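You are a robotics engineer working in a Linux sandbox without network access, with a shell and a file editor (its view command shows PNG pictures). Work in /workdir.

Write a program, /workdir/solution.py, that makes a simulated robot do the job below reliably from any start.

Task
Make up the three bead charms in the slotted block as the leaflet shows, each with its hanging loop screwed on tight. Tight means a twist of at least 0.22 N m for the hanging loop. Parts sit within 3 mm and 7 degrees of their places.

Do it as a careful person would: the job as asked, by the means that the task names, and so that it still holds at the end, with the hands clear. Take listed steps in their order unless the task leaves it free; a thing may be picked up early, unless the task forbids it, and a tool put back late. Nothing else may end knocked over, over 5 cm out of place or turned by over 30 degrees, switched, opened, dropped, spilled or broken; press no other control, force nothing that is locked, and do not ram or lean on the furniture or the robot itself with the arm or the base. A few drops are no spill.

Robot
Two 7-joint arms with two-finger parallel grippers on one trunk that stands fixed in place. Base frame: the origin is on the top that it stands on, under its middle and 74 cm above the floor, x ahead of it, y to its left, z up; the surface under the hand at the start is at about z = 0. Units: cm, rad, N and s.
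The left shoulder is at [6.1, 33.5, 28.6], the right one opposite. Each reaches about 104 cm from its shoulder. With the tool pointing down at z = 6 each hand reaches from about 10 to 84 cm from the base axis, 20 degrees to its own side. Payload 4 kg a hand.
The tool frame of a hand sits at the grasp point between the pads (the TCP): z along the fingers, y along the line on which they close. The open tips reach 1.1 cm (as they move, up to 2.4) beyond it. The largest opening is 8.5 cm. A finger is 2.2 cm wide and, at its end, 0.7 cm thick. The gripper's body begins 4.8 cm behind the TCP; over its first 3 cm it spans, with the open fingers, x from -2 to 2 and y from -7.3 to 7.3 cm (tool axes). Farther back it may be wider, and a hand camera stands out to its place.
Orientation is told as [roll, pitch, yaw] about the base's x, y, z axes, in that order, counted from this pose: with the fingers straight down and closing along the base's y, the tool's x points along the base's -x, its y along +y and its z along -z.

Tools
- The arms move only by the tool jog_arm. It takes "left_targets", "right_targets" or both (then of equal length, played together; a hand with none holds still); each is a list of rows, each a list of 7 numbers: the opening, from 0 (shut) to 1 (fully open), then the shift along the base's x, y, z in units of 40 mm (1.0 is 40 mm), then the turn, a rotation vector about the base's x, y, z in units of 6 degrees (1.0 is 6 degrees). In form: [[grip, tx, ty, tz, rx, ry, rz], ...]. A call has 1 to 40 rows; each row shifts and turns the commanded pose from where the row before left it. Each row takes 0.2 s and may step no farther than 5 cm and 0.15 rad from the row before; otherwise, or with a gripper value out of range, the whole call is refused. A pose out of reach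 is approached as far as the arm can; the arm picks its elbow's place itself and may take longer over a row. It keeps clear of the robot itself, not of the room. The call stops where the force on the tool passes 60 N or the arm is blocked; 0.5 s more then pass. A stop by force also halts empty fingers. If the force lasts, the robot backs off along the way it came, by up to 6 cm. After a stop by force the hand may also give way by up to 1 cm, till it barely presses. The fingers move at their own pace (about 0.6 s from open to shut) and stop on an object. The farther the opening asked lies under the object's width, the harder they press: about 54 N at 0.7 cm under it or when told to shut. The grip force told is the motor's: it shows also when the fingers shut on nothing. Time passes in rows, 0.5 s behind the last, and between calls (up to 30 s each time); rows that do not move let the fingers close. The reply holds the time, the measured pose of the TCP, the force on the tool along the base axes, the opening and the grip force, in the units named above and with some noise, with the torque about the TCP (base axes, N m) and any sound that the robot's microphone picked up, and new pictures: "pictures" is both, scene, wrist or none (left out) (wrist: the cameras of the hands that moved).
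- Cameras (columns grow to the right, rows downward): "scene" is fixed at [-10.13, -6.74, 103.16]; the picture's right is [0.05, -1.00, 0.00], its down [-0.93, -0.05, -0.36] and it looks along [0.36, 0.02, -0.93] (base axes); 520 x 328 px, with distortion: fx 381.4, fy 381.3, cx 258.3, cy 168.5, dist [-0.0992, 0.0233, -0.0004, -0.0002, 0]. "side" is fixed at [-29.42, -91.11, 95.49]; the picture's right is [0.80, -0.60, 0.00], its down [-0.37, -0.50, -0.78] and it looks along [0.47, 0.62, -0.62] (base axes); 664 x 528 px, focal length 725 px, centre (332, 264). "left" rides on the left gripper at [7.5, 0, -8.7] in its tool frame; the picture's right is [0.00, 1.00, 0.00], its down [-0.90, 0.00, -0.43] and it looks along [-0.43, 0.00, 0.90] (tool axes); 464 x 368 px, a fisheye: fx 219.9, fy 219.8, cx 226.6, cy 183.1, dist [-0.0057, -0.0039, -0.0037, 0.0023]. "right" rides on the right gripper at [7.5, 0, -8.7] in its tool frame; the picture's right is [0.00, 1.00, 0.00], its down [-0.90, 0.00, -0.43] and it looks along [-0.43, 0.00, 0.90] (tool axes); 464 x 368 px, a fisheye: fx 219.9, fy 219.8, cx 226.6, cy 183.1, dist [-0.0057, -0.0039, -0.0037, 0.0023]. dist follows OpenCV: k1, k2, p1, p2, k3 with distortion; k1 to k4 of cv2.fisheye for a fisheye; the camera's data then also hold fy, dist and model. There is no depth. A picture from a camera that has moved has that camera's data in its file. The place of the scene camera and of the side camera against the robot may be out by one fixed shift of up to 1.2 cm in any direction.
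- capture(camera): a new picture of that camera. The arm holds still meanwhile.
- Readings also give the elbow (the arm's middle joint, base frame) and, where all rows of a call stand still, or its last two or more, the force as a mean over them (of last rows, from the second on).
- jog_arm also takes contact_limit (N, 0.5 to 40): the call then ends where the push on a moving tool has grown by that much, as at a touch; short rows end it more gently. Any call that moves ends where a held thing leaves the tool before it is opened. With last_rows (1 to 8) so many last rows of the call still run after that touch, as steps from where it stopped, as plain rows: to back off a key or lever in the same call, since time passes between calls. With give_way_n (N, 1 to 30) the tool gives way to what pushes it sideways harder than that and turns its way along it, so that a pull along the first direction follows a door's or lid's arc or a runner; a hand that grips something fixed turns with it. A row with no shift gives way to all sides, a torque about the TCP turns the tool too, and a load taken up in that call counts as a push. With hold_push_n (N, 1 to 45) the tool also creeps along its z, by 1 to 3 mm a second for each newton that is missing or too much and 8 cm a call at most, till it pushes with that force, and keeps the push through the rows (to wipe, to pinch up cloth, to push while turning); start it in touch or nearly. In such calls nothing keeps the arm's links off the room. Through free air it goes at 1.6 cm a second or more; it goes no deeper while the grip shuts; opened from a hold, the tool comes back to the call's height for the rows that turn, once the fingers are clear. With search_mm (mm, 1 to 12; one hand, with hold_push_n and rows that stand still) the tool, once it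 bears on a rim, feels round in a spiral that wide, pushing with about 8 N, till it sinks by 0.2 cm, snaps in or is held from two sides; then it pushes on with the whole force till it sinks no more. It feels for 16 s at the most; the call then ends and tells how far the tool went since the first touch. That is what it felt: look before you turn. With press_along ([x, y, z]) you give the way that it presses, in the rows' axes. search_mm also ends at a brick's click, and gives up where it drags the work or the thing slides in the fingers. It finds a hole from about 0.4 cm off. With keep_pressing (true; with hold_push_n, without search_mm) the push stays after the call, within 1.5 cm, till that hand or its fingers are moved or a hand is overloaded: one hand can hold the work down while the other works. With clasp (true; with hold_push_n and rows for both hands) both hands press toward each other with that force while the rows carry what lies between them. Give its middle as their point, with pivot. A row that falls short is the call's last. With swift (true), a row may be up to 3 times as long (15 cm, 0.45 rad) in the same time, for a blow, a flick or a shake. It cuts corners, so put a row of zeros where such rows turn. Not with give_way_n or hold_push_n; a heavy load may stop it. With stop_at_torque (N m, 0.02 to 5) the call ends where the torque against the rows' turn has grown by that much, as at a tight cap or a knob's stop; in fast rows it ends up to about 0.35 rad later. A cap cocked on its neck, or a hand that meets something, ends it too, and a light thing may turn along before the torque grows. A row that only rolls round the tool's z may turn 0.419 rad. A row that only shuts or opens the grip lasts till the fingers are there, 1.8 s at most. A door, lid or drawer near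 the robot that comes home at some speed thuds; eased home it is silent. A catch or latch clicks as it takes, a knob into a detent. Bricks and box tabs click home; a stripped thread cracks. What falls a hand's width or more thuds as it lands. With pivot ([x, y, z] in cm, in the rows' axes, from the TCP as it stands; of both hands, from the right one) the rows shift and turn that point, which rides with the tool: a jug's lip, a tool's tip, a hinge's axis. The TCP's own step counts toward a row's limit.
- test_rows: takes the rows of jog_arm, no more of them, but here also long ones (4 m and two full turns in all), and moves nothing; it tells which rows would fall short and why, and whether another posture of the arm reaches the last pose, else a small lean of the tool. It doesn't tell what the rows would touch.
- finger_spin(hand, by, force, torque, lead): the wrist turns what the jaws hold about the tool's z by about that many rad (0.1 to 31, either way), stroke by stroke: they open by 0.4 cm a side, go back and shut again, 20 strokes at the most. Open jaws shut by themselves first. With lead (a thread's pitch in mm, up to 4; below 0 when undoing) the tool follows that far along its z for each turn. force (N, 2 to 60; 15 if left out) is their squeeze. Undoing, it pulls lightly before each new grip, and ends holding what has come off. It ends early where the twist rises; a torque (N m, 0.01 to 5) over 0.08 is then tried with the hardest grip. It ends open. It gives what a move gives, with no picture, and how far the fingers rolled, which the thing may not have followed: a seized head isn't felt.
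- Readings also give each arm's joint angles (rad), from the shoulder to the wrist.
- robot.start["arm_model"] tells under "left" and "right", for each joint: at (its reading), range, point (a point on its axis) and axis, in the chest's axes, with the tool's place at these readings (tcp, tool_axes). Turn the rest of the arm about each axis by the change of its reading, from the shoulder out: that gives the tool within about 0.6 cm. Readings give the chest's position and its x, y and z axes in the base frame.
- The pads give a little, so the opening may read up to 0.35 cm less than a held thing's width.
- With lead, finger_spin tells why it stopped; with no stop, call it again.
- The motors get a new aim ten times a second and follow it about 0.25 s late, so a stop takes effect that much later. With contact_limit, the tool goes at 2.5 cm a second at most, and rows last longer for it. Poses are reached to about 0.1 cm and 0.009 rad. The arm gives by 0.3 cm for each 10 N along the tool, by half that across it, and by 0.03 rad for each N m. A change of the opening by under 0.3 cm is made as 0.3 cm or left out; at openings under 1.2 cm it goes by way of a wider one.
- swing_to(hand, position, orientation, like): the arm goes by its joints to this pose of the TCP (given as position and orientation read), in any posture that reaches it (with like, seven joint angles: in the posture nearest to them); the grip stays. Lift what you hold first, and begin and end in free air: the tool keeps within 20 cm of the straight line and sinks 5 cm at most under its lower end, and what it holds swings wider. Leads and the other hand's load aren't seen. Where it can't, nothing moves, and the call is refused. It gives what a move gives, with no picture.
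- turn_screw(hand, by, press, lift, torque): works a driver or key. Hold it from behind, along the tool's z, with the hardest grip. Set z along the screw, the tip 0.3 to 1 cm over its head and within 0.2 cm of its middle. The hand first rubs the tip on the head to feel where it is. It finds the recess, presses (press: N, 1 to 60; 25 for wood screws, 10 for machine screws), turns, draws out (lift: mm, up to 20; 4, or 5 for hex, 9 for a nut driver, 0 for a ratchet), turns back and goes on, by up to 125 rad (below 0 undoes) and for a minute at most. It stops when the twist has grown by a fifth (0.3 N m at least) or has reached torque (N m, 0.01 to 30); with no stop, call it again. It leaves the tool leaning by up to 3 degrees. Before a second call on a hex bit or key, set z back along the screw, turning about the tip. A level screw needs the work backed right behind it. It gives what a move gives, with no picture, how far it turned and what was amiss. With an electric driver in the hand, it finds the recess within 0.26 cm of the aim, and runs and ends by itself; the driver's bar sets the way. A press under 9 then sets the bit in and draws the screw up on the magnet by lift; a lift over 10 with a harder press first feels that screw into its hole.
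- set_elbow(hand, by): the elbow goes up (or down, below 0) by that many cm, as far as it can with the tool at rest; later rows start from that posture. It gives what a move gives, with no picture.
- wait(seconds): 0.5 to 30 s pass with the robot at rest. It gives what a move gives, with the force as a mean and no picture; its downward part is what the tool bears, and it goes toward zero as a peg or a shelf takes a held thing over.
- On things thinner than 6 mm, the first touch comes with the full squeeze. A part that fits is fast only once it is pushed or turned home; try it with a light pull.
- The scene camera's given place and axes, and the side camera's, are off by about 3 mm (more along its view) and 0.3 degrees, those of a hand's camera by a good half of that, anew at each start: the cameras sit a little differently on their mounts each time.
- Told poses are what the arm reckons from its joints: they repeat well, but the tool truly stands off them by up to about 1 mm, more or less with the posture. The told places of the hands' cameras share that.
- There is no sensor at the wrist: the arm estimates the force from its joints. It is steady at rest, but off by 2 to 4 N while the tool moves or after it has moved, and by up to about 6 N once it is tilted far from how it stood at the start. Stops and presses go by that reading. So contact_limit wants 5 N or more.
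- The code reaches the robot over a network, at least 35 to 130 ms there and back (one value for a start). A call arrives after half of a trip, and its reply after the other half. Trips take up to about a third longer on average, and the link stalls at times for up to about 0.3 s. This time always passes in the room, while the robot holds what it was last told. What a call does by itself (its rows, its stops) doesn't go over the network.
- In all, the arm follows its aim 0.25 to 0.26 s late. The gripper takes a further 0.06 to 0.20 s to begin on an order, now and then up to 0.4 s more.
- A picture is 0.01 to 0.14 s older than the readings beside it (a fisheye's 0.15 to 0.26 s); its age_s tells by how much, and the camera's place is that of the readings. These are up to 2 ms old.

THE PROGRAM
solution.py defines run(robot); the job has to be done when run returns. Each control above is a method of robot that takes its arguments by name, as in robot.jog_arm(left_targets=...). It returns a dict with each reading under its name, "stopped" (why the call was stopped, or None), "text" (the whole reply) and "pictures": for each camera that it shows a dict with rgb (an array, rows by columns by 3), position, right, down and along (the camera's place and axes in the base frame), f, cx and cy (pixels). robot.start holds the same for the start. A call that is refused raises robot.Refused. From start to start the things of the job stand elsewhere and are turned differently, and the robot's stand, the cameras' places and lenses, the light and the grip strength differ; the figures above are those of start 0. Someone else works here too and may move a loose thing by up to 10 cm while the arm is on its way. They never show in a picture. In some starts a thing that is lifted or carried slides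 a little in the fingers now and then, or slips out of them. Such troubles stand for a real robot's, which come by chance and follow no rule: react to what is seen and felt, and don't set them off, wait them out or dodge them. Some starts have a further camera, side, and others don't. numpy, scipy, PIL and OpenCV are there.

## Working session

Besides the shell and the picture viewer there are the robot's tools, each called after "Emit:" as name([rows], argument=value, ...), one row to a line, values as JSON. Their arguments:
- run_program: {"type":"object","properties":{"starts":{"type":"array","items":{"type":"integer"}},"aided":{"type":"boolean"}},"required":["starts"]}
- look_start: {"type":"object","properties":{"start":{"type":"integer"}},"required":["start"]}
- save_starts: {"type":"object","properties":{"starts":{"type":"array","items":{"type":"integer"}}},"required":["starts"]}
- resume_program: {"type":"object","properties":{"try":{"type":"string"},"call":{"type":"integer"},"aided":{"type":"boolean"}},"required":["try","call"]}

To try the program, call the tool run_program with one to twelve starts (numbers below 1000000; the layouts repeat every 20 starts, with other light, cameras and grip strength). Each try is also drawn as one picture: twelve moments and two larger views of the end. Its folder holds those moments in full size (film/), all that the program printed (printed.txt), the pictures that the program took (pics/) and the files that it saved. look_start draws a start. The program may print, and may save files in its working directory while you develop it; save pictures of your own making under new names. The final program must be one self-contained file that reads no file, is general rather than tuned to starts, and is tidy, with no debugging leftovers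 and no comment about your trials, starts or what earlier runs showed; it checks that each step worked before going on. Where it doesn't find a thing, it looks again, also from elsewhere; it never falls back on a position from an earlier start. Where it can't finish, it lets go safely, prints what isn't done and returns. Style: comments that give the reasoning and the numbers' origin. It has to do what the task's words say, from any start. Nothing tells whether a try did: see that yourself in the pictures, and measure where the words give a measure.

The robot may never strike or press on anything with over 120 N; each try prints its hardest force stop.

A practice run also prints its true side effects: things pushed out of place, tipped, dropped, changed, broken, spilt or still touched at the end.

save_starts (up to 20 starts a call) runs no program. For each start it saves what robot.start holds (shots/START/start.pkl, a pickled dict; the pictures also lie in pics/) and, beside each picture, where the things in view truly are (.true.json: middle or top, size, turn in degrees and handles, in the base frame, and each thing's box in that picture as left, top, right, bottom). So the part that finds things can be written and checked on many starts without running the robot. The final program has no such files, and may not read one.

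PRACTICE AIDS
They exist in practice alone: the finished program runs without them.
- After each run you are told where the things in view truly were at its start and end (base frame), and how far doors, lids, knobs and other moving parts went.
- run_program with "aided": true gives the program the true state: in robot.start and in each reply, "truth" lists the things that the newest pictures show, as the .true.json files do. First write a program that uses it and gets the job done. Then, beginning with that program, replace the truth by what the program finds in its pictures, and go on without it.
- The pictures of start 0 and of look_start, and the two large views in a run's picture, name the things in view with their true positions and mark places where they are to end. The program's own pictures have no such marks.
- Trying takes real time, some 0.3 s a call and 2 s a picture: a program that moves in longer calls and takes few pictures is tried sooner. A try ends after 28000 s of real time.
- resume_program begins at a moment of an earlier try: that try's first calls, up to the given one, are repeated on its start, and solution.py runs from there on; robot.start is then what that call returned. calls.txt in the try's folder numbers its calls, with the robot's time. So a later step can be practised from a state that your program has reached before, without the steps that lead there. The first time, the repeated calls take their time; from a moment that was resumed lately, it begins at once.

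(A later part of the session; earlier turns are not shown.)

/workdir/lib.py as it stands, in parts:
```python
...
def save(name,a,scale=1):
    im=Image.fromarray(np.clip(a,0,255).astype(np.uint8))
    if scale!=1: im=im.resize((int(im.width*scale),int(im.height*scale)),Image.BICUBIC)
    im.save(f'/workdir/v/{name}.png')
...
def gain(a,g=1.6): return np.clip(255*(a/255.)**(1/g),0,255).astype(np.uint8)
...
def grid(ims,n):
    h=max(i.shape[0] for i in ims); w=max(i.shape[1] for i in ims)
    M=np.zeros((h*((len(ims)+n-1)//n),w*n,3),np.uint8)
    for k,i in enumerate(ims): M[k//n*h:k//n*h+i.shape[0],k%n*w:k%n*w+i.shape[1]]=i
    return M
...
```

Emit:
run_program(starts=[160,161,162,163,164,166,167,169], aided=false)

```text
start 160: the program ran to its end; ended at 1914 s after 1049 calls; force stops 0; side effects: none; picture: runs/047_start160/film.png
truly, at the start (base frame, cm): charm bar middle [32.0, 32.3, 2.2], turned -89.0 degrees; dark wooden bead middle [26.7, -22.6, 1.2], turned 160.0 degrees; confetti bead middle [21.2, -17.8, 1.8], turned -180.0 degrees; spacer disc middle [32.2, -27.4, 1.0], turned -160.0 degrees; confetti bead middle [21.2, -32.2, 1.8], turned -140.0 degrees; charm bar middle [32.0, 26.4, 2.2], turned -89.0 degrees; dark wooden bead middle [21.2, -27.4, 1.2], turned -150.0 degrees; confetti bead middle [32.2, -22.6, 1.8], turned -130.0 degrees; spacer disc middle [26.7, -17.8, 1.0], turned -110.0 degrees; confetti bead middle [26.7, -32.2, 1.8], turned -90.0 degrees; charm bar middle [32.1, 20.6, 2.2], turned -89.0 degrees; dark wooden bead middle [32.2, -32.2, 1.2], turned -100.0 degrees; confetti bead middle [26.7, -27.4, 1.8], turned -80.0 degrees; spacer disc middle [21.2, -22.6, 1.0], turned -60.0 degrees; confetti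 bead middle [32.2, -17.8, 1.8], turned -40.0 degrees; hanging loop middle [23.3, 32.1, 1.9], turned -64.0 degrees
truly, at the end (base frame, cm): charm bar middle [27.7, 7.5, 6.3], turned -92.0 degrees; dark wooden bead middle [27.7, 7.5, 4.5], turned -177.0 degrees; confetti bead middle [27.6, 7.5, 6.4], turned -173.0 degrees; spacer disc middle [27.6, -5.5, 8.1], turned -141.0 degrees; confetti bead middle [27.7, 7.5, 9.8], turned -48.0 degrees; charm bar middle [27.7, 1.0, 6.3], turned -93.0 degrees; dark wooden bead middle [27.7, 1.0, 4.5], turned -135.0 degrees; confetti bead middle [27.7, 1.0, 6.4], turned -134.0 degrees; spacer disc middle [27.8, 1.0, 8.1], turned -115.0 degrees; confetti bead middle [27.7, 1.0, 9.8], turned 5.0 degrees; charm bar middle [27.7, -5.5, 6.3], turned -93.0 degrees; dark wooden bead middle [27.6, -5.5, 4.5], turned -102.0 degrees; confetti bead middle [27.6, -5.5, 6.4], turned -57.0 degrees; spacer disc middle [27.7, 7.4, 8.1], turned -31.0 degrees; confetti bead middle [27.6, -5.5, 9.8], turned -36.0 degrees; hanging loop middle [27.7, 0.9, 12.6], turned -93.0 degrees
Charm 3, spacer: the jaws did not get it.
Charm 1, blue: it has slid in the fingers.
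All three charms are made up, with their loops screwed on tight.

start 161: the program ran to its end; ended at 1793 s after 984 calls; force stops 0; side effects: none; picture: runs/047_start161/film.png
truly, at the start (base frame, cm): charm bar middle [34.7, 21.4, 2.2], turned -85.0 degrees; dark wooden bead middle [31.7, -32.6, 1.2], turned 160.0 degrees; confetti bead middle [26.2, -27.8, 1.8], turned -180.0 degrees; spacer disc middle [37.2, -37.4, 1.0], turned -160.0 degrees; confetti bead middle [26.2, -42.2, 1.8], turned -140.0 degrees; charm bar middle [35.2, 15.6, 2.2], turned -85.0 degrees; dark wooden bead middle [26.2, -37.4, 1.2], turned -150.0 degrees; confetti bead middle [37.2, -32.6, 1.8], turned -130.0 degrees; spacer disc middle [31.7, -27.8, 1.0], turned -110.0 degrees; confetti bead middle [31.7, -42.2, 1.8], turned -90.0 degrees; charm bar middle [35.7, 9.7, 2.2], turned -85.0 degrees; dark wooden bead middle [37.2, -42.2, 1.2], turned -100.0 degrees; confetti bead middle [31.7, -37.4, 1.8], turned -80.0 degrees; spacer disc middle [26.2, -32.6, 1.0], turned -60.0 degrees; confetti bead middle [37.2, -27.8, 1.8], turned -40.0 degrees; hanging loop middle [26.1, 20.6, 1.9], turned -60.0 degrees
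truly, at the end (base frame, cm): charm bar middle [32.7, -2.5, 6.3], turned -93.0 degrees; dark wooden bead middle [32.7, -2.4, 4.5], turned -150.0 degrees; confetti bead middle [32.6, -2.5, 6.4], turned 177.0 degrees; spacer disc middle [32.7, -15.5, 8.1], turned -74.0 degrees; confetti bead middle [32.7, -2.4, 9.8], turned -12.0 degrees; charm bar middle [32.7, -9.0, 6.3], turned -93.0 degrees; dark wooden bead middle [32.7, -9.0, 4.5], turned -97.0 degrees; confetti bead middle [32.7, -9.1, 6.4], turned -144.0 degrees; spacer disc middle [32.7, -9.0, 8.1], turned -125.0 degrees; confetti bead middle [32.7, -9.1, 9.8], turned 2.0 degrees; charm bar middle [32.7, -15.5, 6.3], turned -93.0 degrees; dark wooden bead middle [32.7, -15.6, 4.5], turned -17.0 degrees; confetti bead middle [32.8, -15.5, 6.4], turned -34.0 degrees; spacer disc middle [32.7, -2.4, 8.1], turned -13.0 degrees; confetti bead middle [32.7, -15.5, 9.8], turned -75.0 degrees; hanging loop middle [32.7, -9.0, 12.6], turned -93.0 degrees
All three charms are made up, with their loops screwed on tight.

start 162: the program ran to its end; ended at 1654 s after 972 calls; force stops 0; side effects: none; picture: runs/047_start162/film.png
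truly, at the start (base frame, cm): charm bar middle [39.6, 31.0, 2.2], turned -90.0 degrees; dark wooden bead middle [36.7, -22.6, 1.2], turned 160.0 degrees; confetti bead middle [31.2, -17.8, 1.8], turned -180.0 degrees; spacer disc middle [42.2, -27.4, 1.0], turned -160.0 degrees; confetti bead middle [31.2, -32.2, 1.8], turned -140.0 degrees; charm bar middle [39.6, 25.1, 2.2], turned -90.0 degrees; dark wooden bead middle [32.9, -26.3, 1.2], turned 16.0 degrees; confetti bead middle [42.2, -22.6, 1.8], turned -130.0 degrees; spacer disc middle [36.7, -17.8, 1.0], turned -110.0 degrees; confetti bead middle [36.7, -32.2, 1.8], turned -90.0 degrees; charm bar middle [39.6, 19.3, 2.2], turned -90.0 degrees; dark wooden bead middle [42.2, -32.2, 1.2], turned -100.0 degrees; confetti bead middle [36.7, -27.4, 1.8], turned -80.0 degrees; spacer disc middle [31.2, -22.6, 1.0], turned -60.0 degrees; confetti bead middle [42.2, -17.8, 1.8], turned -40.0 degrees; hanging loop middle [30.9, 30.9, 1.9], turned -65.0 degrees
truly, at the end (base frame, cm): charm bar middle [37.7, 7.5, 6.3], turned -93.0 degrees; dark wooden bead middle [37.7, 7.4, 4.5], turned -163.0 degrees; confetti bead middle [37.7, 7.4, 6.4], turned 171.0 degrees; spacer disc middle [37.7, -5.4, 8.1], turned -174.0 degrees; confetti bead middle [37.7, 7.4, 9.8], turned -148.0 degrees; charm bar middle [37.7, 1.0, 6.3], turned -93.0 degrees; dark wooden bead middle [37.7, 0.9, 4.5], turned 52.0 degrees; confetti bead middle [37.7, 0.9, 6.4], turned -128.0 degrees; spacer disc middle [37.7, 1.0, 8.1], turned -111.0 degrees; confetti bead middle [37.6, 1.0, 9.8], turned -99.0 degrees; charm bar middle [37.7, -5.5, 6.3], turned -93.0 degrees; dark wooden bead middle [37.7, -5.5, 4.5], turned -109.0 degrees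; confetti bead middle [37.7, -5.4, 6.4], turned -53.0 degrees; spacer disc middle [37.7, 7.4, 8.1], turned -30.0 degrees; confetti bead middle [37.7, -5.4, 9.8], turned -63.0 degrees; hanging loop middle [37.7, 0.9, 12.6], turned -91.0 degrees
All three charms are made up, with their loops screwed on tight.

start 163: the program ran to its end; ended at 1637 s after 988 calls; force stops 0; side effects: none; picture: runs/047_start163/film.png
truly, at the start (base frame, cm): charm bar middle [39.4, 32.9, 2.2], turned -90.0 degrees; dark wooden bead middle [36.7, -22.6, 1.2], turned 160.0 degrees; confetti bead middle [31.2, -17.8, 1.8], turned -180.0 degrees; spacer disc middle [42.2, -27.4, 1.0], turned -160.0 degrees; confetti bead middle [30.9, -40.3, 1.3], turned 60.0 degrees; charm bar middle [39.4, 27.0, 2.2], turned -90.0 degrees; dark wooden bead middle [31.2, -27.4, 1.2], turned -150.0 degrees; confetti bead middle [42.2, -22.6, 1.8], turned -130.0 degrees; spacer disc middle [36.7, -17.8, 1.0], turned -110.0 degrees; confetti bead middle [36.7, -32.2, 1.8], turned -90.0 degrees; charm bar middle [39.4, 21.2, 2.2], turned -90.0 degrees; dark wooden bead middle [42.2, -32.2, 1.2], turned -100.0 degrees; confetti bead middle [36.7, -27.4, 1.8], turned -80.0 degrees; spacer disc middle [31.2, -22.6, 1.0], turned -60.0 degrees; confetti bead middle [42.2, -17.8, 1.8], turned -40.0 degrees; hanging loop middle [30.7, 32.8, 1.9], turned -65.0 degrees
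truly, at the end (base frame, cm): charm bar middle [37.7, 7.5, 6.3], turned -93.0 degrees; dark wooden bead middle [37.7, 7.5, 4.5], turned -172.0 degrees; confetti bead middle [37.7, 7.5, 6.4], turned 167.0 degrees; spacer disc middle [37.6, -5.5, 8.1], turned -174.0 degrees; confetti bead middle [37.7, 7.5, 9.8], turned 121.0 degrees; charm bar middle [37.7, 1.1, 6.3], turned -93.0 degrees; dark wooden bead middle [37.6, 1.0, 4.5], turned -125.0 degrees; confetti bead middle [37.7, 1.1, 6.4], turned -33.0 degrees; spacer disc middle [37.8, 1.0, 8.1], turned -114.0 degrees; confetti bead middle [37.8, 1.1, 9.8], turned -102.0 degrees; charm bar middle [37.7, -5.5, 6.3], turned -93.0 degrees; dark wooden bead middle [37.7, -5.6, 4.5], turned -107.0 degrees; confetti bead middle [37.6, -5.6, 6.4], turned -53.0 degrees; spacer disc middle [37.7, 7.5, 8.1], turned -34.0 degrees; confetti bead middle [37.7, -5.5, 9.8], turned -65.0 degrees; hanging loop middle [37.7, -5.6, 12.6], turned -94.0 degrees
All three charms are made up, with their loops screwed on tight.

start 164: the program ran to its end; ended at 1749 s after 993 calls; force stops 0; side effects: none; picture: runs/047_start164/film.png
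truly, at the start (base frame, cm): charm bar middle [29.7, 44.0, 2.2], turned -87.0 degrees; dark wooden bead middle [26.7, -12.6, 1.2], turned 160.0 degrees; confetti bead middle [21.2, -7.8, 1.8], turned -180.0 degrees; spacer disc middle [32.2, -17.4, 1.0], turned -160.0 degrees; confetti bead middle [22.3, -33.8, 1.3], turned 161.0 degrees; charm bar middle [30.1, 38.2, 2.2], turned -87.0 degrees; dark wooden bead middle [22.8, -16.7, 1.2], turned 169.0 degrees; confetti bead middle [32.2, -12.6, 1.8], turned -130.0 degrees; spacer disc middle [26.7, -7.8, 1.0], turned -110.0 degrees; confetti bead middle [26.7, -22.2, 1.8], turned -90.0 degrees; charm bar middle [30.4, 32.4, 2.2], turned -87.0 degrees; dark wooden bead middle [32.2, -22.2, 1.2], turned -100.0 degrees; confetti bead middle [26.7, -17.4, 1.8], turned -80.0 degrees; spacer disc middle [21.2, -12.6, 1.0], turned -60.0 degrees; confetti bead middle [32.2, -7.8, 1.8], turned -40.0 degrees; hanging loop middle [21.1, 43.5, 1.9], turned -62.0 degrees
truly, at the end (base frame, cm): charm bar middle [27.7, 11.0, 6.3], turned -93.0 degrees; dark wooden bead middle [27.7, 17.5, 4.5], turned -176.0 degrees; confetti bead middle [27.7, 17.6, 6.4], turned 150.0 degrees; spacer disc middle [27.6, 4.6, 8.1], turned -152.0 degrees; confetti bead middle [27.7, 17.6, 9.8], turned -142.0 degrees; charm bar middle [27.7, 17.5, 6.3], turned -93.0 degrees; dark wooden bead middle [27.6, 11.0, 4.5], turned 161.0 degrees; confetti bead middle [27.7, 11.1, 6.4], turned -125.0 degrees; spacer disc middle [27.6, 11.0, 8.1], turned -104.0 degrees; confetti bead middle [27.6, 11.0, 9.8], turned -103.0 degrees; charm bar middle [27.7, 4.5, 6.3], turned -92.0 degrees; dark wooden bead middle [27.6, 4.6, 4.5], turned -98.0 degrees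; confetti bead middle [27.7, 4.6, 6.4], turned -61.0 degrees; spacer disc middle [27.7, 17.6, 8.1], turned -50.0 degrees; confetti bead middle [27.6, 4.6, 9.8], turned -41.0 degrees; hanging loop middle [27.7, 4.6, 12.6], turned 88.0 degrees
All three charms are made up, with their loops screwed on tight.

start 166: the program ran to its end; ended at 1689 s after 985 calls; force stops 0; side effects: none; picture: runs/047_start166/film.png
truly, at the start (base frame, cm): charm bar middle [36.3, 23.7, 2.2], turned -93.0 degrees; dark wooden bead middle [31.7, -32.6, 1.2], turned 160.0 degrees; confetti bead middle [26.2, -27.8, 1.8], turned -180.0 degrees; spacer disc middle [37.2, -37.4, 1.0], turned -160.0 degrees; confetti bead middle [26.2, -42.2, 1.8], turned -140.0 degrees; charm bar middle [35.9, 17.8, 2.2], turned -93.0 degrees; dark wooden bead middle [26.2, -37.4, 1.2], turned -150.0 degrees; confetti bead middle [37.2, -32.6, 1.8], turned -130.0 degrees; spacer disc middle [31.7, -27.8, 1.0], turned -110.0 degrees; confetti bead middle [31.7, -42.2, 1.8], turned -90.0 degrees; charm bar middle [35.6, 12.0, 2.2], turned -93.0 degrees; dark wooden bead middle [37.2, -42.2, 1.2], turned -100.0 degrees; confetti bead middle [31.7, -37.4, 1.8], turned -80.0 degrees; spacer disc middle [26.2, -32.6, 1.0], turned -60.0 degrees; confetti bead middle [37.2, -27.8, 1.8], turned -40.0 degrees; hanging loop middle [27.6, 24.1, 1.9], turned -68.0 degrees
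truly, at the end (base frame, cm): charm bar middle [32.7, -8.9, 6.3], turned -92.0 degrees; dark wooden bead middle [32.8, -2.6, 4.5], turned -157.0 degrees; confetti bead middle [32.7, -2.5, 6.4], turned -176.0 degrees; spacer disc middle [32.7, -15.6, 8.1], turned -134.0 degrees; confetti bead middle [32.7, -2.5, 9.8], turned -45.0 degrees; charm bar middle [32.7, -2.5, 6.3], turned -93.0 degrees; dark wooden bead middle [32.7, -8.9, 4.5], turned -100.0 degrees; confetti bead middle [32.7, -8.9, 6.4], turned -145.0 degrees; spacer disc middle [32.7, -8.9, 8.1], turned -126.0 degrees; confetti bead middle [32.7, -8.9, 9.8], turned 3.0 degrees; charm bar middle [32.7, -15.5, 6.3], turned -92.0 degrees; dark wooden bead middle [32.7, -15.6, 4.5], turned -44.0 degrees; confetti bead middle [32.8, -15.6, 6.4], turned -51.0 degrees; spacer disc middle [32.7, -2.5, 8.1], turned -15.0 degrees; confetti bead middle [32.7, -15.5, 9.8], turned -98.0 degrees; hanging loop middle [32.7, -15.6, 12.6], turned -93.0 degrees
All three charms are made up, with their loops screwed on tight.

start 167: the program ran to its end; ended at 1802 s after 993 calls; force stops 0; side effects: none; picture: runs/047_start167/film.png
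truly, at the start (base frame, cm): charm bar middle [30.4, 32.1, 2.2], turned -90.0 degrees; dark wooden bead middle [26.7, -22.6, 1.2], turned 160.0 degrees; confetti bead middle [21.2, -17.8, 1.8], turned -180.0 degrees; spacer disc middle [32.2, -27.4, 1.0], turned -160.0 degrees; confetti bead middle [21.2, -32.2, 1.8], turned -140.0 degrees; charm bar middle [30.5, 26.2, 2.2], turned -90.0 degrees; dark wooden bead middle [21.2, -27.4, 1.2], turned -150.0 degrees; confetti bead middle [32.2, -22.6, 1.8], turned -130.0 degrees; spacer disc middle [26.7, -17.8, 1.0], turned -110.0 degrees; confetti bead middle [26.7, -32.2, 1.8], turned -90.0 degrees; charm bar middle [30.5, 20.4, 2.2], turned -90.0 degrees; dark wooden bead middle [32.2, -32.2, 1.2], turned -100.0 degrees; confetti bead middle [26.7, -27.4, 1.8], turned -80.0 degrees; spacer disc middle [21.2, -22.6, 1.0], turned -60.0 degrees; confetti bead middle [32.2, -17.8, 1.8], turned -40.0 degrees; hanging loop middle [21.8, 32.0, 1.9], turned -65.0 degrees
truly, at the end (base frame, cm): charm bar middle [27.7, 7.5, 6.3], turned -92.0 degrees; dark wooden bead middle [27.7, 7.6, 4.5], turned -177.0 degrees; confetti bead middle [27.7, 7.6, 6.4], turned -172.0 degrees; spacer disc middle [27.7, -5.4, 8.1], turned -162.0 degrees; confetti bead middle [27.6, 7.6, 9.8], turned -44.0 degrees; charm bar middle [27.7, 1.1, 6.3], turned -92.0 degrees; dark wooden bead middle [27.6, 1.0, 4.5], turned -121.0 degrees; confetti bead middle [27.7, 1.1, 6.4], turned -123.0 degrees; spacer disc middle [27.7, 1.1, 8.1], turned -103.0 degrees; confetti bead middle [27.7, 1.1, 9.8], turned 21.0 degrees; charm bar middle [27.7, -5.5, 6.3], turned -91.0 degrees; dark wooden bead middle [27.6, -5.5, 4.5], turned -110.0 degrees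; confetti bead middle [27.7, -5.4, 6.4], turned -52.0 degrees; spacer disc middle [27.7, 7.6, 8.1], turned -34.0 degrees; confetti bead middle [27.7, -5.4, 9.8], turned -51.0 degrees; hanging loop middle [27.7, 1.0, 12.6], turned -92.0 degrees
All three charms are made up, with their loops screwed on tight.

start 169: the program ran to its end; ended at 1883 s after 1002 calls; force stops 0; side effects: none; picture: runs/047_start169/film.png
truly, at the start (base frame, cm): charm bar middle [32.5, 38.5, 2.2], turned -94.0 degrees; dark wooden bead middle [26.7, -17.6, 1.2], turned 160.0 degrees; confetti bead middle [21.2, -12.8, 1.8], turned -180.0 degrees; spacer disc middle [32.2, -22.4, 1.0], turned -160.0 degrees; confetti bead middle [21.2, -27.2, 1.8], turned -140.0 degrees; charm bar middle [32.1, 32.6, 2.2], turned -94.0 degrees; dark wooden bead middle [21.1, -35.0, 0.7], turned -166.0 degrees; confetti bead middle [32.2, -17.6, 1.8], turned -130.0 degrees; spacer disc middle [26.7, -12.8, 1.0], turned -110.0 degrees; confetti bead middle [26.7, -27.2, 1.8], turned -90.0 degrees; charm bar middle [31.6, 26.8, 2.2], turned -94.0 degrees; dark wooden bead middle [32.2, -27.2, 1.2], turned -100.0 degrees; confetti bead middle [26.7, -22.4, 1.8], turned -80.0 degrees; spacer disc middle [21.2, -17.6, 1.0], turned -60.0 degrees; confetti bead middle [32.2, -12.8, 1.8], turned -40.0 degrees; hanging loop middle [23.9, 39.1, 1.9], turned -69.0 degrees
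truly, at the end (base frame, cm): charm bar middle [27.7, 12.5, 6.3], turned -93.0 degrees; dark wooden bead middle [27.7, 12.5, 4.5], turned 178.0 degrees; confetti bead middle [27.6, 12.5, 6.4], turned 176.0 degrees; spacer disc middle [27.6, -0.4, 8.1], turned -155.0 degrees; confetti bead middle [27.6, 12.5, 9.8], turned -165.0 degrees; charm bar middle [27.7, 6.0, 6.3], turned -92.0 degrees; dark wooden bead middle [27.6, -0.4, 4.5], turned -176.0 degrees; confetti bead middle [27.8, 6.0, 6.4], turned -116.0 degrees; spacer disc middle [27.7, 6.0, 8.1], turned -93.0 degrees; confetti bead middle [27.8, 6.0, 9.8], turned 21.0 degrees; charm bar middle [27.7, -0.5, 6.3], turned -92.0 degrees; dark wooden bead middle [27.8, 6.1, 4.5], turned -103.0 degrees; confetti bead middle [27.6, -0.4, 6.4], turned -68.0 degrees; spacer disc middle [27.7, 12.5, 8.1], turned -54.0 degrees; confetti bead middle [27.6, -0.4, 9.8], turned -45.0 degrees; hanging loop middle [27.7, -0.4, 12.6], turned 88.0 degrees
All three charms are made up, with their loops screwed on tight.
```

```bash
cd /workdir && md5sum solution.py && cat ends.py && echo ---- && cat t59.py && python3 ends.py 047 && python3 t59.py 047 && ls -la v/a.png v/b.png && for d in runs/047_*; do echo "== $d"; cat $d/printed.txt; done; ls runs/047_start160 | head; ls runs/047_start160/pics | wc -l
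```

```text
9e552bfe4c09a16432ca3546920857dc  solution.py
# first and last film frame of each try of a run, overlaid: what has moved shows in colour
import sys,glob,numpy as np,cv2
from PIL import Image
from lib import save,grid
ims=[]
for d in [d for r in sys.argv[1:] for d in sorted(glob.glob(f'runs/{r}*'))]:
    f=sorted(glob.glob(d+'/film/*'));
    fr=[np.array(Image.open(x).convert('L')) for x in f]
    same=[a for a in fr if a.shape==fr[0].shape][:12]
    a,b=same[0],same[-1]; im=np.dstack([a,b,b]); im=cv2.resize(im,(400,int(400*a.shape[0]/a.shape[1])),interpolation=cv2.INTER_AREA)
    cv2.putText(im,d[5:],(4,14),0,.5,(255,255,0),1); ims.append(im)
save('a',grid(ims,4))
----
import glob,sys,json,numpy as np,cv2
from PIL import Image
from lib import save,grid,gain
ims=[]
for d in sorted(glob.glob(f'runs/{sys.argv[1]}*')):
    f=sorted(glob.glob(d+'/pics/*_left.png'),key=lambda p:int(p.split('/')[-1].split('_')[0]))
    a=np.array(Image.open(f[-1]).convert('RGB'))[20:330,40:420]
    a=gain(a,110/np.median(a)); a=np.ascontiguousarray(a); cv2.putText(a,d[9:],(4,16),0,.55,(255,255,0),1); ims.append(a)
save('b',grid(ims,4))
-rw-r--r-- 1 agent agent  766726 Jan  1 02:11 v/a.png
-rw-r--r-- 1 agent agent 1270793 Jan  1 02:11 v/b.png
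== runs/047_start160
Charm 3, spacer: the jaws did not get it.
Charm 1, blue: it has slid in the fingers.
All three charms are made up, with their loops screwed on tight.
== runs/047_start161
All three charms are made up, with their loops screwed on tight.
== runs/047_start162
All three charms are made up, with their loops screwed on tight.
== runs/047_start163
All three charms are made up, with their loops screwed on tight.
== runs/047_start164
All three charms are made up, with their loops screwed on tight.
== runs/047_start166
All three charms are made up, with their loops screwed on tight.
== runs/047_start167
All three charms are made up, with their loops screwed on tight.
== runs/047_start169
All three charms are made up, with their loops screwed on tight.
calls.txt
film
film.png
pics
printed.txt
solution.py
202
```

View /workdir/runs/047_start160/film.png

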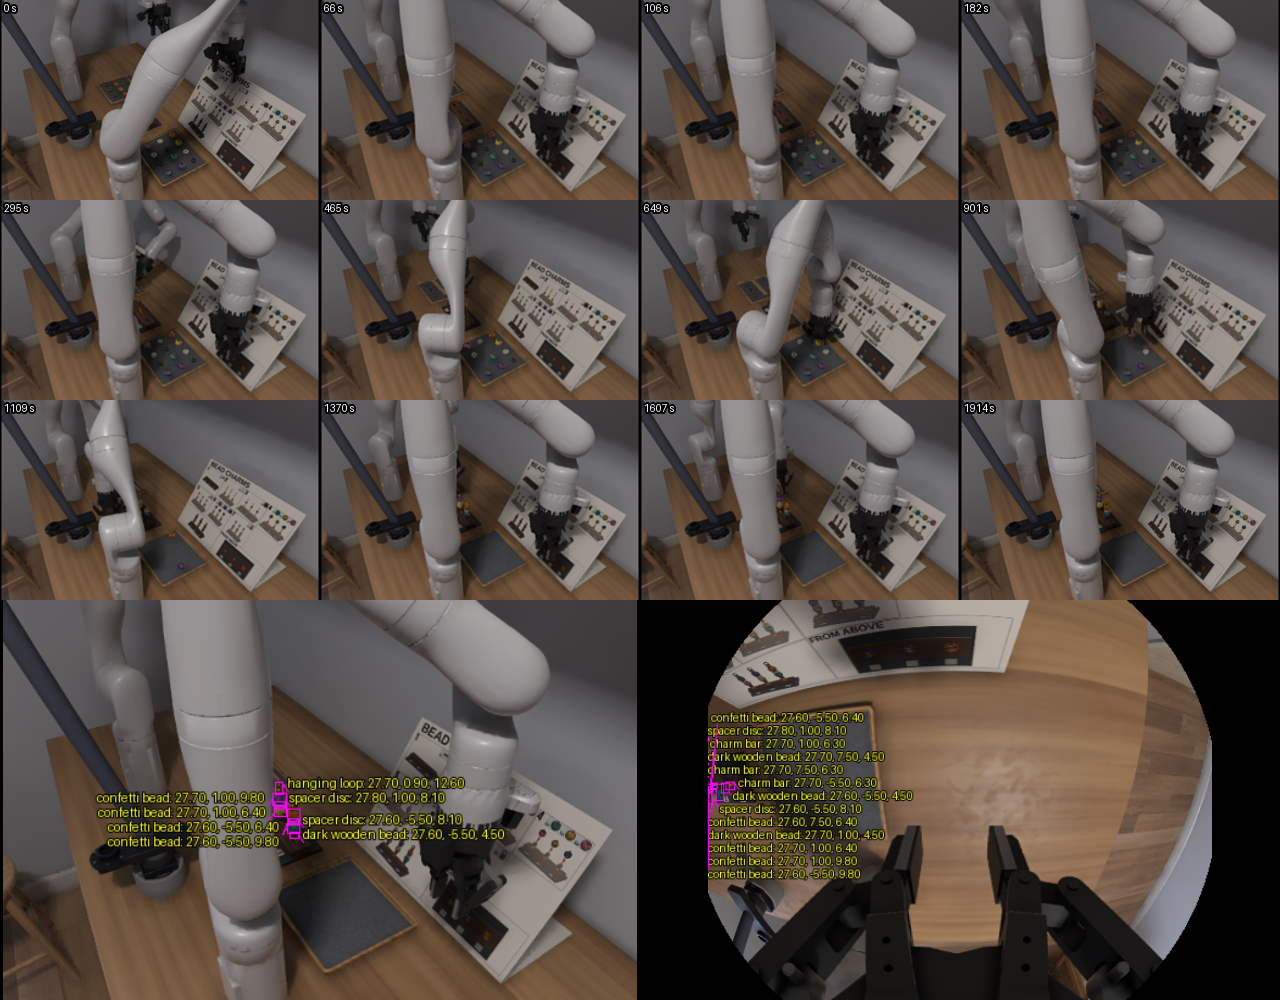

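View /workdir/v/b.png

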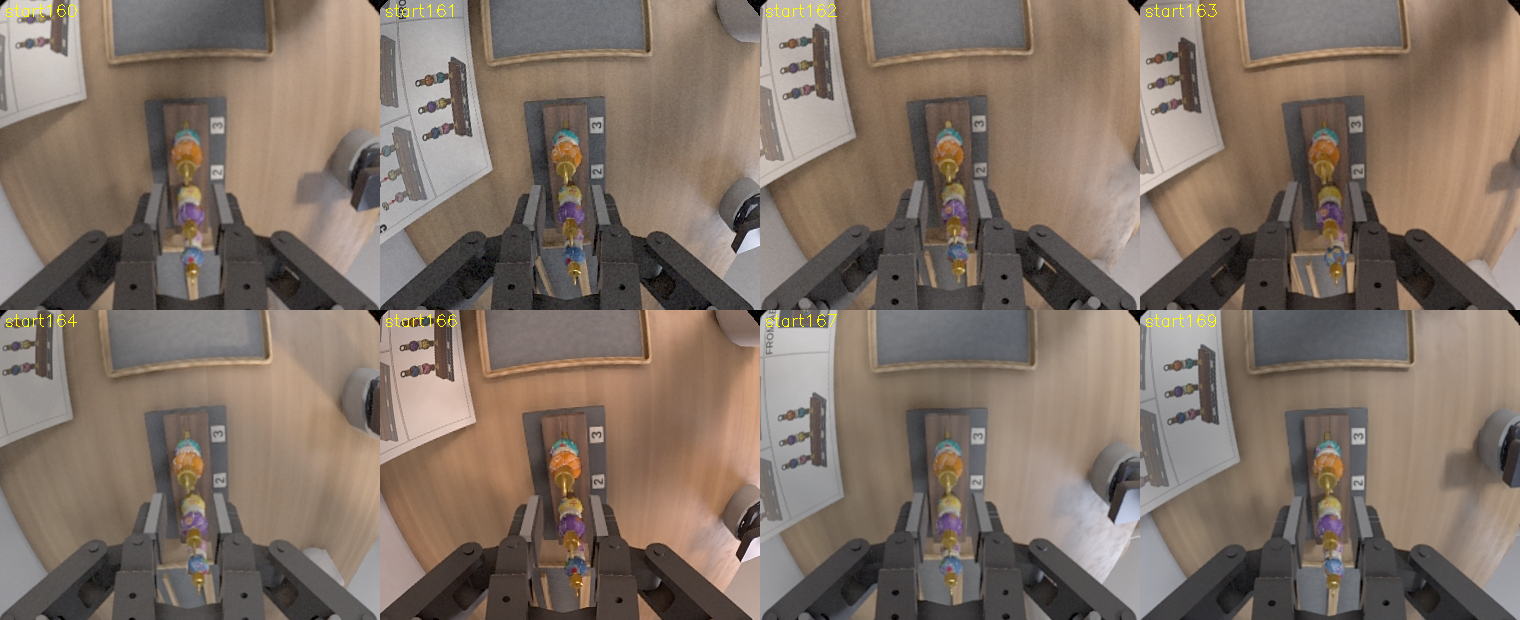

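View /workdir/v/a.png

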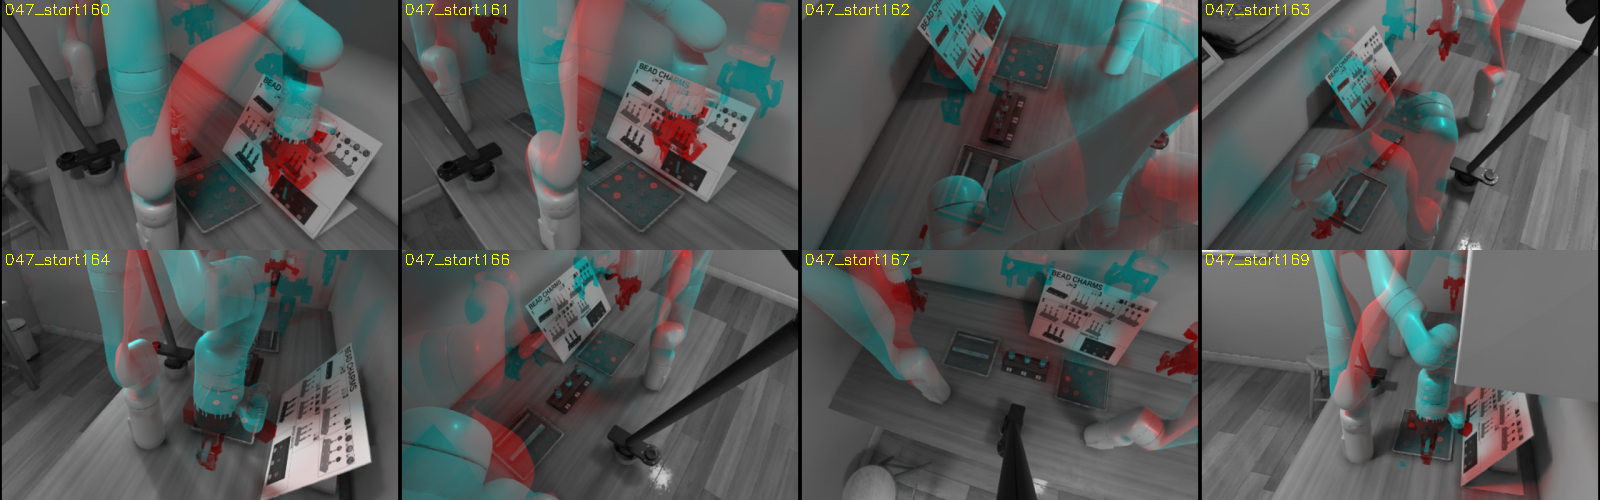

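```bash
cd /workdir && grep -n "did not get it\|slid in the fingers" solution.py && head -5 runs/047_start160/calls.txt | cut -c1-250 && grep -n "finger_spin\|stop_at_torque" runs/047_start160/calls.txt | cut -c1-260 | head -40; grep -n -i "torque\|TIGHT" solution.py | head -50
```

```text
1334:            raise Setback('the jaws did not get it')
1584:            raise Setback('it has slid in the fingers')
1 1.6 s jog_arm
2 2.9 s jog_arm
3 4.4 s jog_arm
4 12.0 s swing_to
5 13.1 s jog_arm
47:TIGHT = 0.22                        # N m
756:        self.twist = reply[self.side + '_ft_torque'][2]
1669:                rolled = arm.roll(-max(3, min(yaw - easy + 80, THREAD_TURN - 30 - turned)), 10, stop_at_torque=0.6)
1675:                if (prised > 0.08 and max(twists[-3:]) > TIGHT + 0.08) or min(twists[-2:]) > TIGHT + 0.35:
1683:        raise Trouble('it does not come tight')
1762:        print('All three charms are made up, with their loops screwed on tight.')
```

```bash
cd /workdir && sed -n 1318,1338p solution.py && echo ... && sed -n 1570,1590p solution.py && echo ... && sed -n 1655,1684p solution.py && ls runs/047_start160/pics | grep -v json | sort -n | tr '\n' ' ' && echo && ls runs/047_start167/pics | grep -v json | sort -n | tr '\n' ' '
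```

```text
                        yield self.grip_effort(found, grip) + 25 * abs(aside - usual) + 15 * (play < plays[0]), grip

    def hover(self, arm, hand, opening):
        """Opens the jaws, and brings them over a grip."""
        arm.jaws(opening)
        over = shifted(hand, Z * max(1.5, LOOSE_TOP - tip_height(hand, opening)))
        self.travel(arm, over)
        arm.settle(over)

    def lift(self, arm, hand, part, narrowest, widest):
        """Shuts the jaws at a grip and lifts the part, if it is as wide as it should be."""
        opening = arm.asked
        arm.settle(hand)
        if not narrowest < arm.jaws(0) < widest:
            self.failed.append(hand)
            arm.jaws(opening)
            raise Setback('the jaws did not get it')
        held = chain(inverse(arm.pose), part)
        arm.held = Pose(held.at - Y * held.at[1] * (np.linalg.norm(held.at) < 4), held.axes)     # the jaws centre it
        arm.rise(4)

...
                raise

    def check_hold(self, arm, name):
        """Looks whether a bar or bead still sits in the fingers as it was taken. Returns the view."""
        view, pose = arm.look(), chain(arm.pose, arm.held)
        if name == 'bar':
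            fitted, quality, _ = fit_shape([view], BAR_SHAPE, pose, (0, 0, 5), (0.2, 0.2, 0.5, 0, 4, 0))
            seen, expected, good = fitted.at, pose.at, quality > 0.6
        else:
            top = chain(pose, level(0, 0, PARTS[name].height / 2))
            seen, contrast = find_hole(view, top, PARTS[name], 0.7)
            expected, good = top.at, contrast > 0.25
        sight = expected - view.camera.at       # one view tells little along this line
        if not good or np.linalg.norm(np.cross(seen - expected, sight)) > 0.3 * np.linalg.norm(sight):
            raise Setback('it has slid in the fingers')
        return view

    # ---- beads and loops

    def over_rod(self, arm, slot, name, low, yaws):
        """The hand's pose that has the held part's underside at the rod's tip, turned so that the
...
        easy = arm.easy_yaw(place)
        yaw, turned = easy + 10 + wrap(ring - easy - 10, 180), 0.0
        arm.rise(3)
        arm.go(Pose(place + 3 * Z, tool_axes(easy + wrap(tool_angles(arm.pose.axes)[0] - easy) / 2)),
               Pose(place + 3 * Z, tool_axes(yaw)))
        arm.settle(Pose(place, tool_axes(yaw)))
        while turned < THREAD_TURN + 200:
            shut, slack, twists = arm.jaws(0), arm.twist, [0.0]
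            if shut < 0.25:
                raise Astray('it is not on the rod')
            if shut > 0.7:
                raise Trouble('its ring cannot be gripped')
            while yaw > easy - 77:
                # The last 30 degrees go in steps of 3, so that the twist stays far from stripping the thread.
                rolled = arm.roll(-max(3, min(yaw - easy + 80, THREAD_TURN - 30 - turned)), 10, stop_at_torque=0.6)
                yaw, turned = yaw + rolled, turned - rolled
                # One reading of the twist is good to 0.1 N m only. At about 0.45 N m, twice what is
                # asked, the ring begins to prise the jaws apart; that and the readings have to agree.
                twists.append(arm.twist - slack)
                prised = arm.opening - shut
                if (prised > 0.08 and max(twists[-3:]) > TIGHT + 0.08) or min(twists[-2:]) > TIGHT + 0.35:
                    if turned < THREAD_TURN - 180:
                        raise Trouble('it has seized before it is home')
                    return
                if prised > 0.25:
                    raise Trouble('its ring slips in the jaws')
            arm.jaws(2.6)
            yaw += arm.roll(180, 12, sink=THREAD_LEAD / 2)
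        raise Trouble('it does not come tight')

000_left.png 000_right.png 000_scene.png 000_side.png 014_left.png 019_left.png 024_left.png 028_left.png 031_left.png 035_left.png 043_right.png 047_right.png 051_right.png 054_right.png 062_left.png 067_left.png 076_left.png 093_left.png 112_left.png 118_left.png 124_left.png 131_left.png 148_left.png 159_left.png 165_left.png 170_left.png 178_left.png 194_left.png 205_left.png 211_right.png 216_right.png 233_right.png 244_right.png 249_right.png 255_right.png 275_right.png 286_right.png 291_right.png 296_right.png 314_right.png 325_right.png 330_right.png 336_right.png 357_right.png 368_right.png 373_right.png 379_right.png 400_right.png 410_right.png 415_right.png 421_right.png 442_right.png 450_right.png 455_right.png 461_right.png 481_right.png 491_right.png 496_right.png 501_right.png 521_right.png 531_right.png 537_right.png 541_right.png 558_right.png 564_right.png 581_right.png 591_right.png 597_right.png 602_right.png 623_right.png 628_right.png 638_right.png 642_right.png 661_right.png 671_right.png 676_right.png 680_right.png 701_right.png 711_right.png 716_right.png 720_right.png 740_right.png 750_right.png 756_left.png 761_left.png 766_left.png 789_left.png 792_left.png 871_left.png 876_left.png 881_left.png 886_left.png 911_left.png 914_left.png 993_left.png 998_left.png 1002_left.png 1007_left.png 1029_left.png 1032_left.png 1111_left.png 
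000_left.png 000_right.png 000_scene.png 000_side.png 015_left.png 020_left.png 025_left.png 029_left.png 032_left.png 036_left.png 044_right.png 048_right.png 052_right.png 055_right.png 063_left.png 068_left.png 077_left.png 094_left.png 113_left.png 120_left.png 126_left.png 133_left.png 150_left.png 160_left.png 166_left.png 172_left.png 179_left.png 196_left.png 207_left.png 214_right.png 218_right.png 236_right.png 246_right.png 252_right.png 257_right.png 278_right.png 285_right.png 290_right.png 295_right.png 313_right.png 325_right.png 330_right.png 336_right.png 357_right.png 367_right.png 373_right.png 378_right.png 399_right.png 409_right.png 415_right.png 419_right.png 440_right.png 450_right.png 455_right.png 461_right.png 481_right.png 489_right.png 494_right.png 499_right.png 519_right.png 529_right.png 535_right.png 539_right.png 557_right.png 568_right.png 573_right.png 578_right.png 597_right.png 607_right.png 612_right.png 616_right.png 637_right.png 647_right.png 652_right.png 656_right.png 676_right.png 686_right.png 692_left.png 698_left.png 703_left.png 728_left.png 731_left.png 811_left.png 816_left.png 821_left.png 826_left.png 853_left.png 856_left.png 935_left.png 940_left.png 944_left.png 949_left.png 973_left.png 976_left.png 1055_left.png 
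```

```bash
cd /workdir && python3 - <<'E'
import numpy as np,cv2
from PIL import Image
from lib import save,grid,gain
ims=[]
for n in (531,537,541,558,564,581,591,597,602,623,628,638):
    a=np.array(Image.open(f'runs/047_start160/pics/{n}_right.png').convert('RGB'))[60:330,90:370]
    a=gain(a,100/np.median(a)); a=cv2.resize(np.ascontiguousarray(a),None,fx=1.35,fy=1.35,interpolation=cv2.INTER_CUBIC)
    cv2.putText(a,str(n),(4,16),0,.55,(255,255,0),1); ims.append(a)
save('c',grid(ims,4))
E
```

```text
(no output)
```

View /workdir/v/c.png

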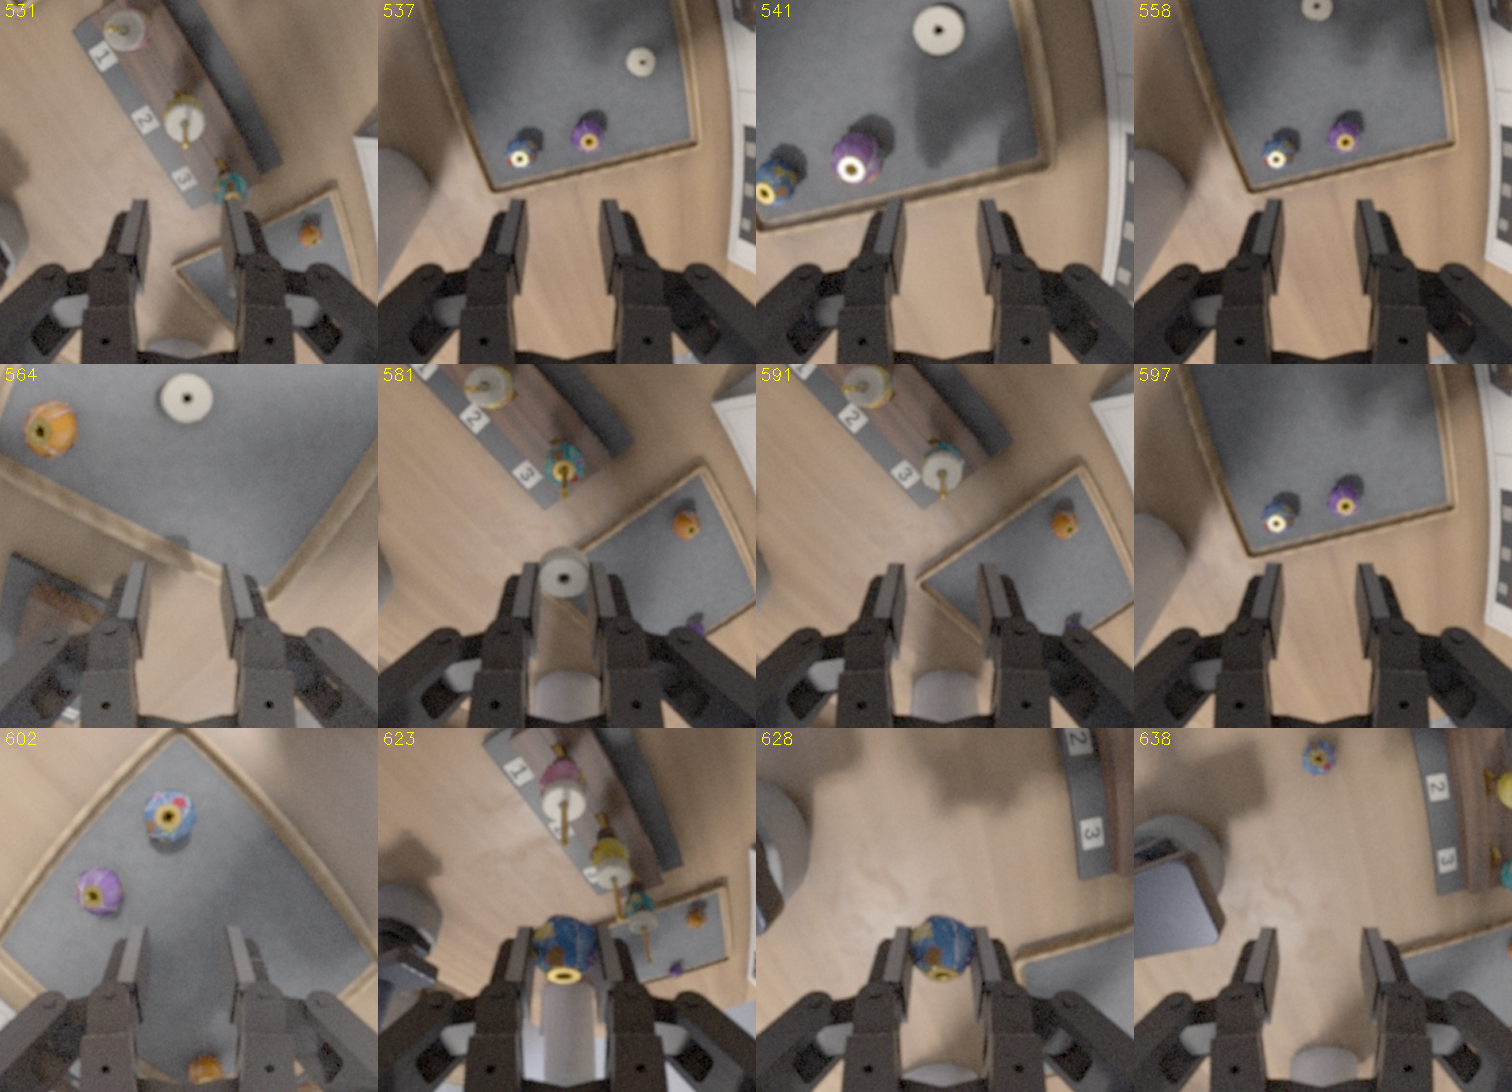

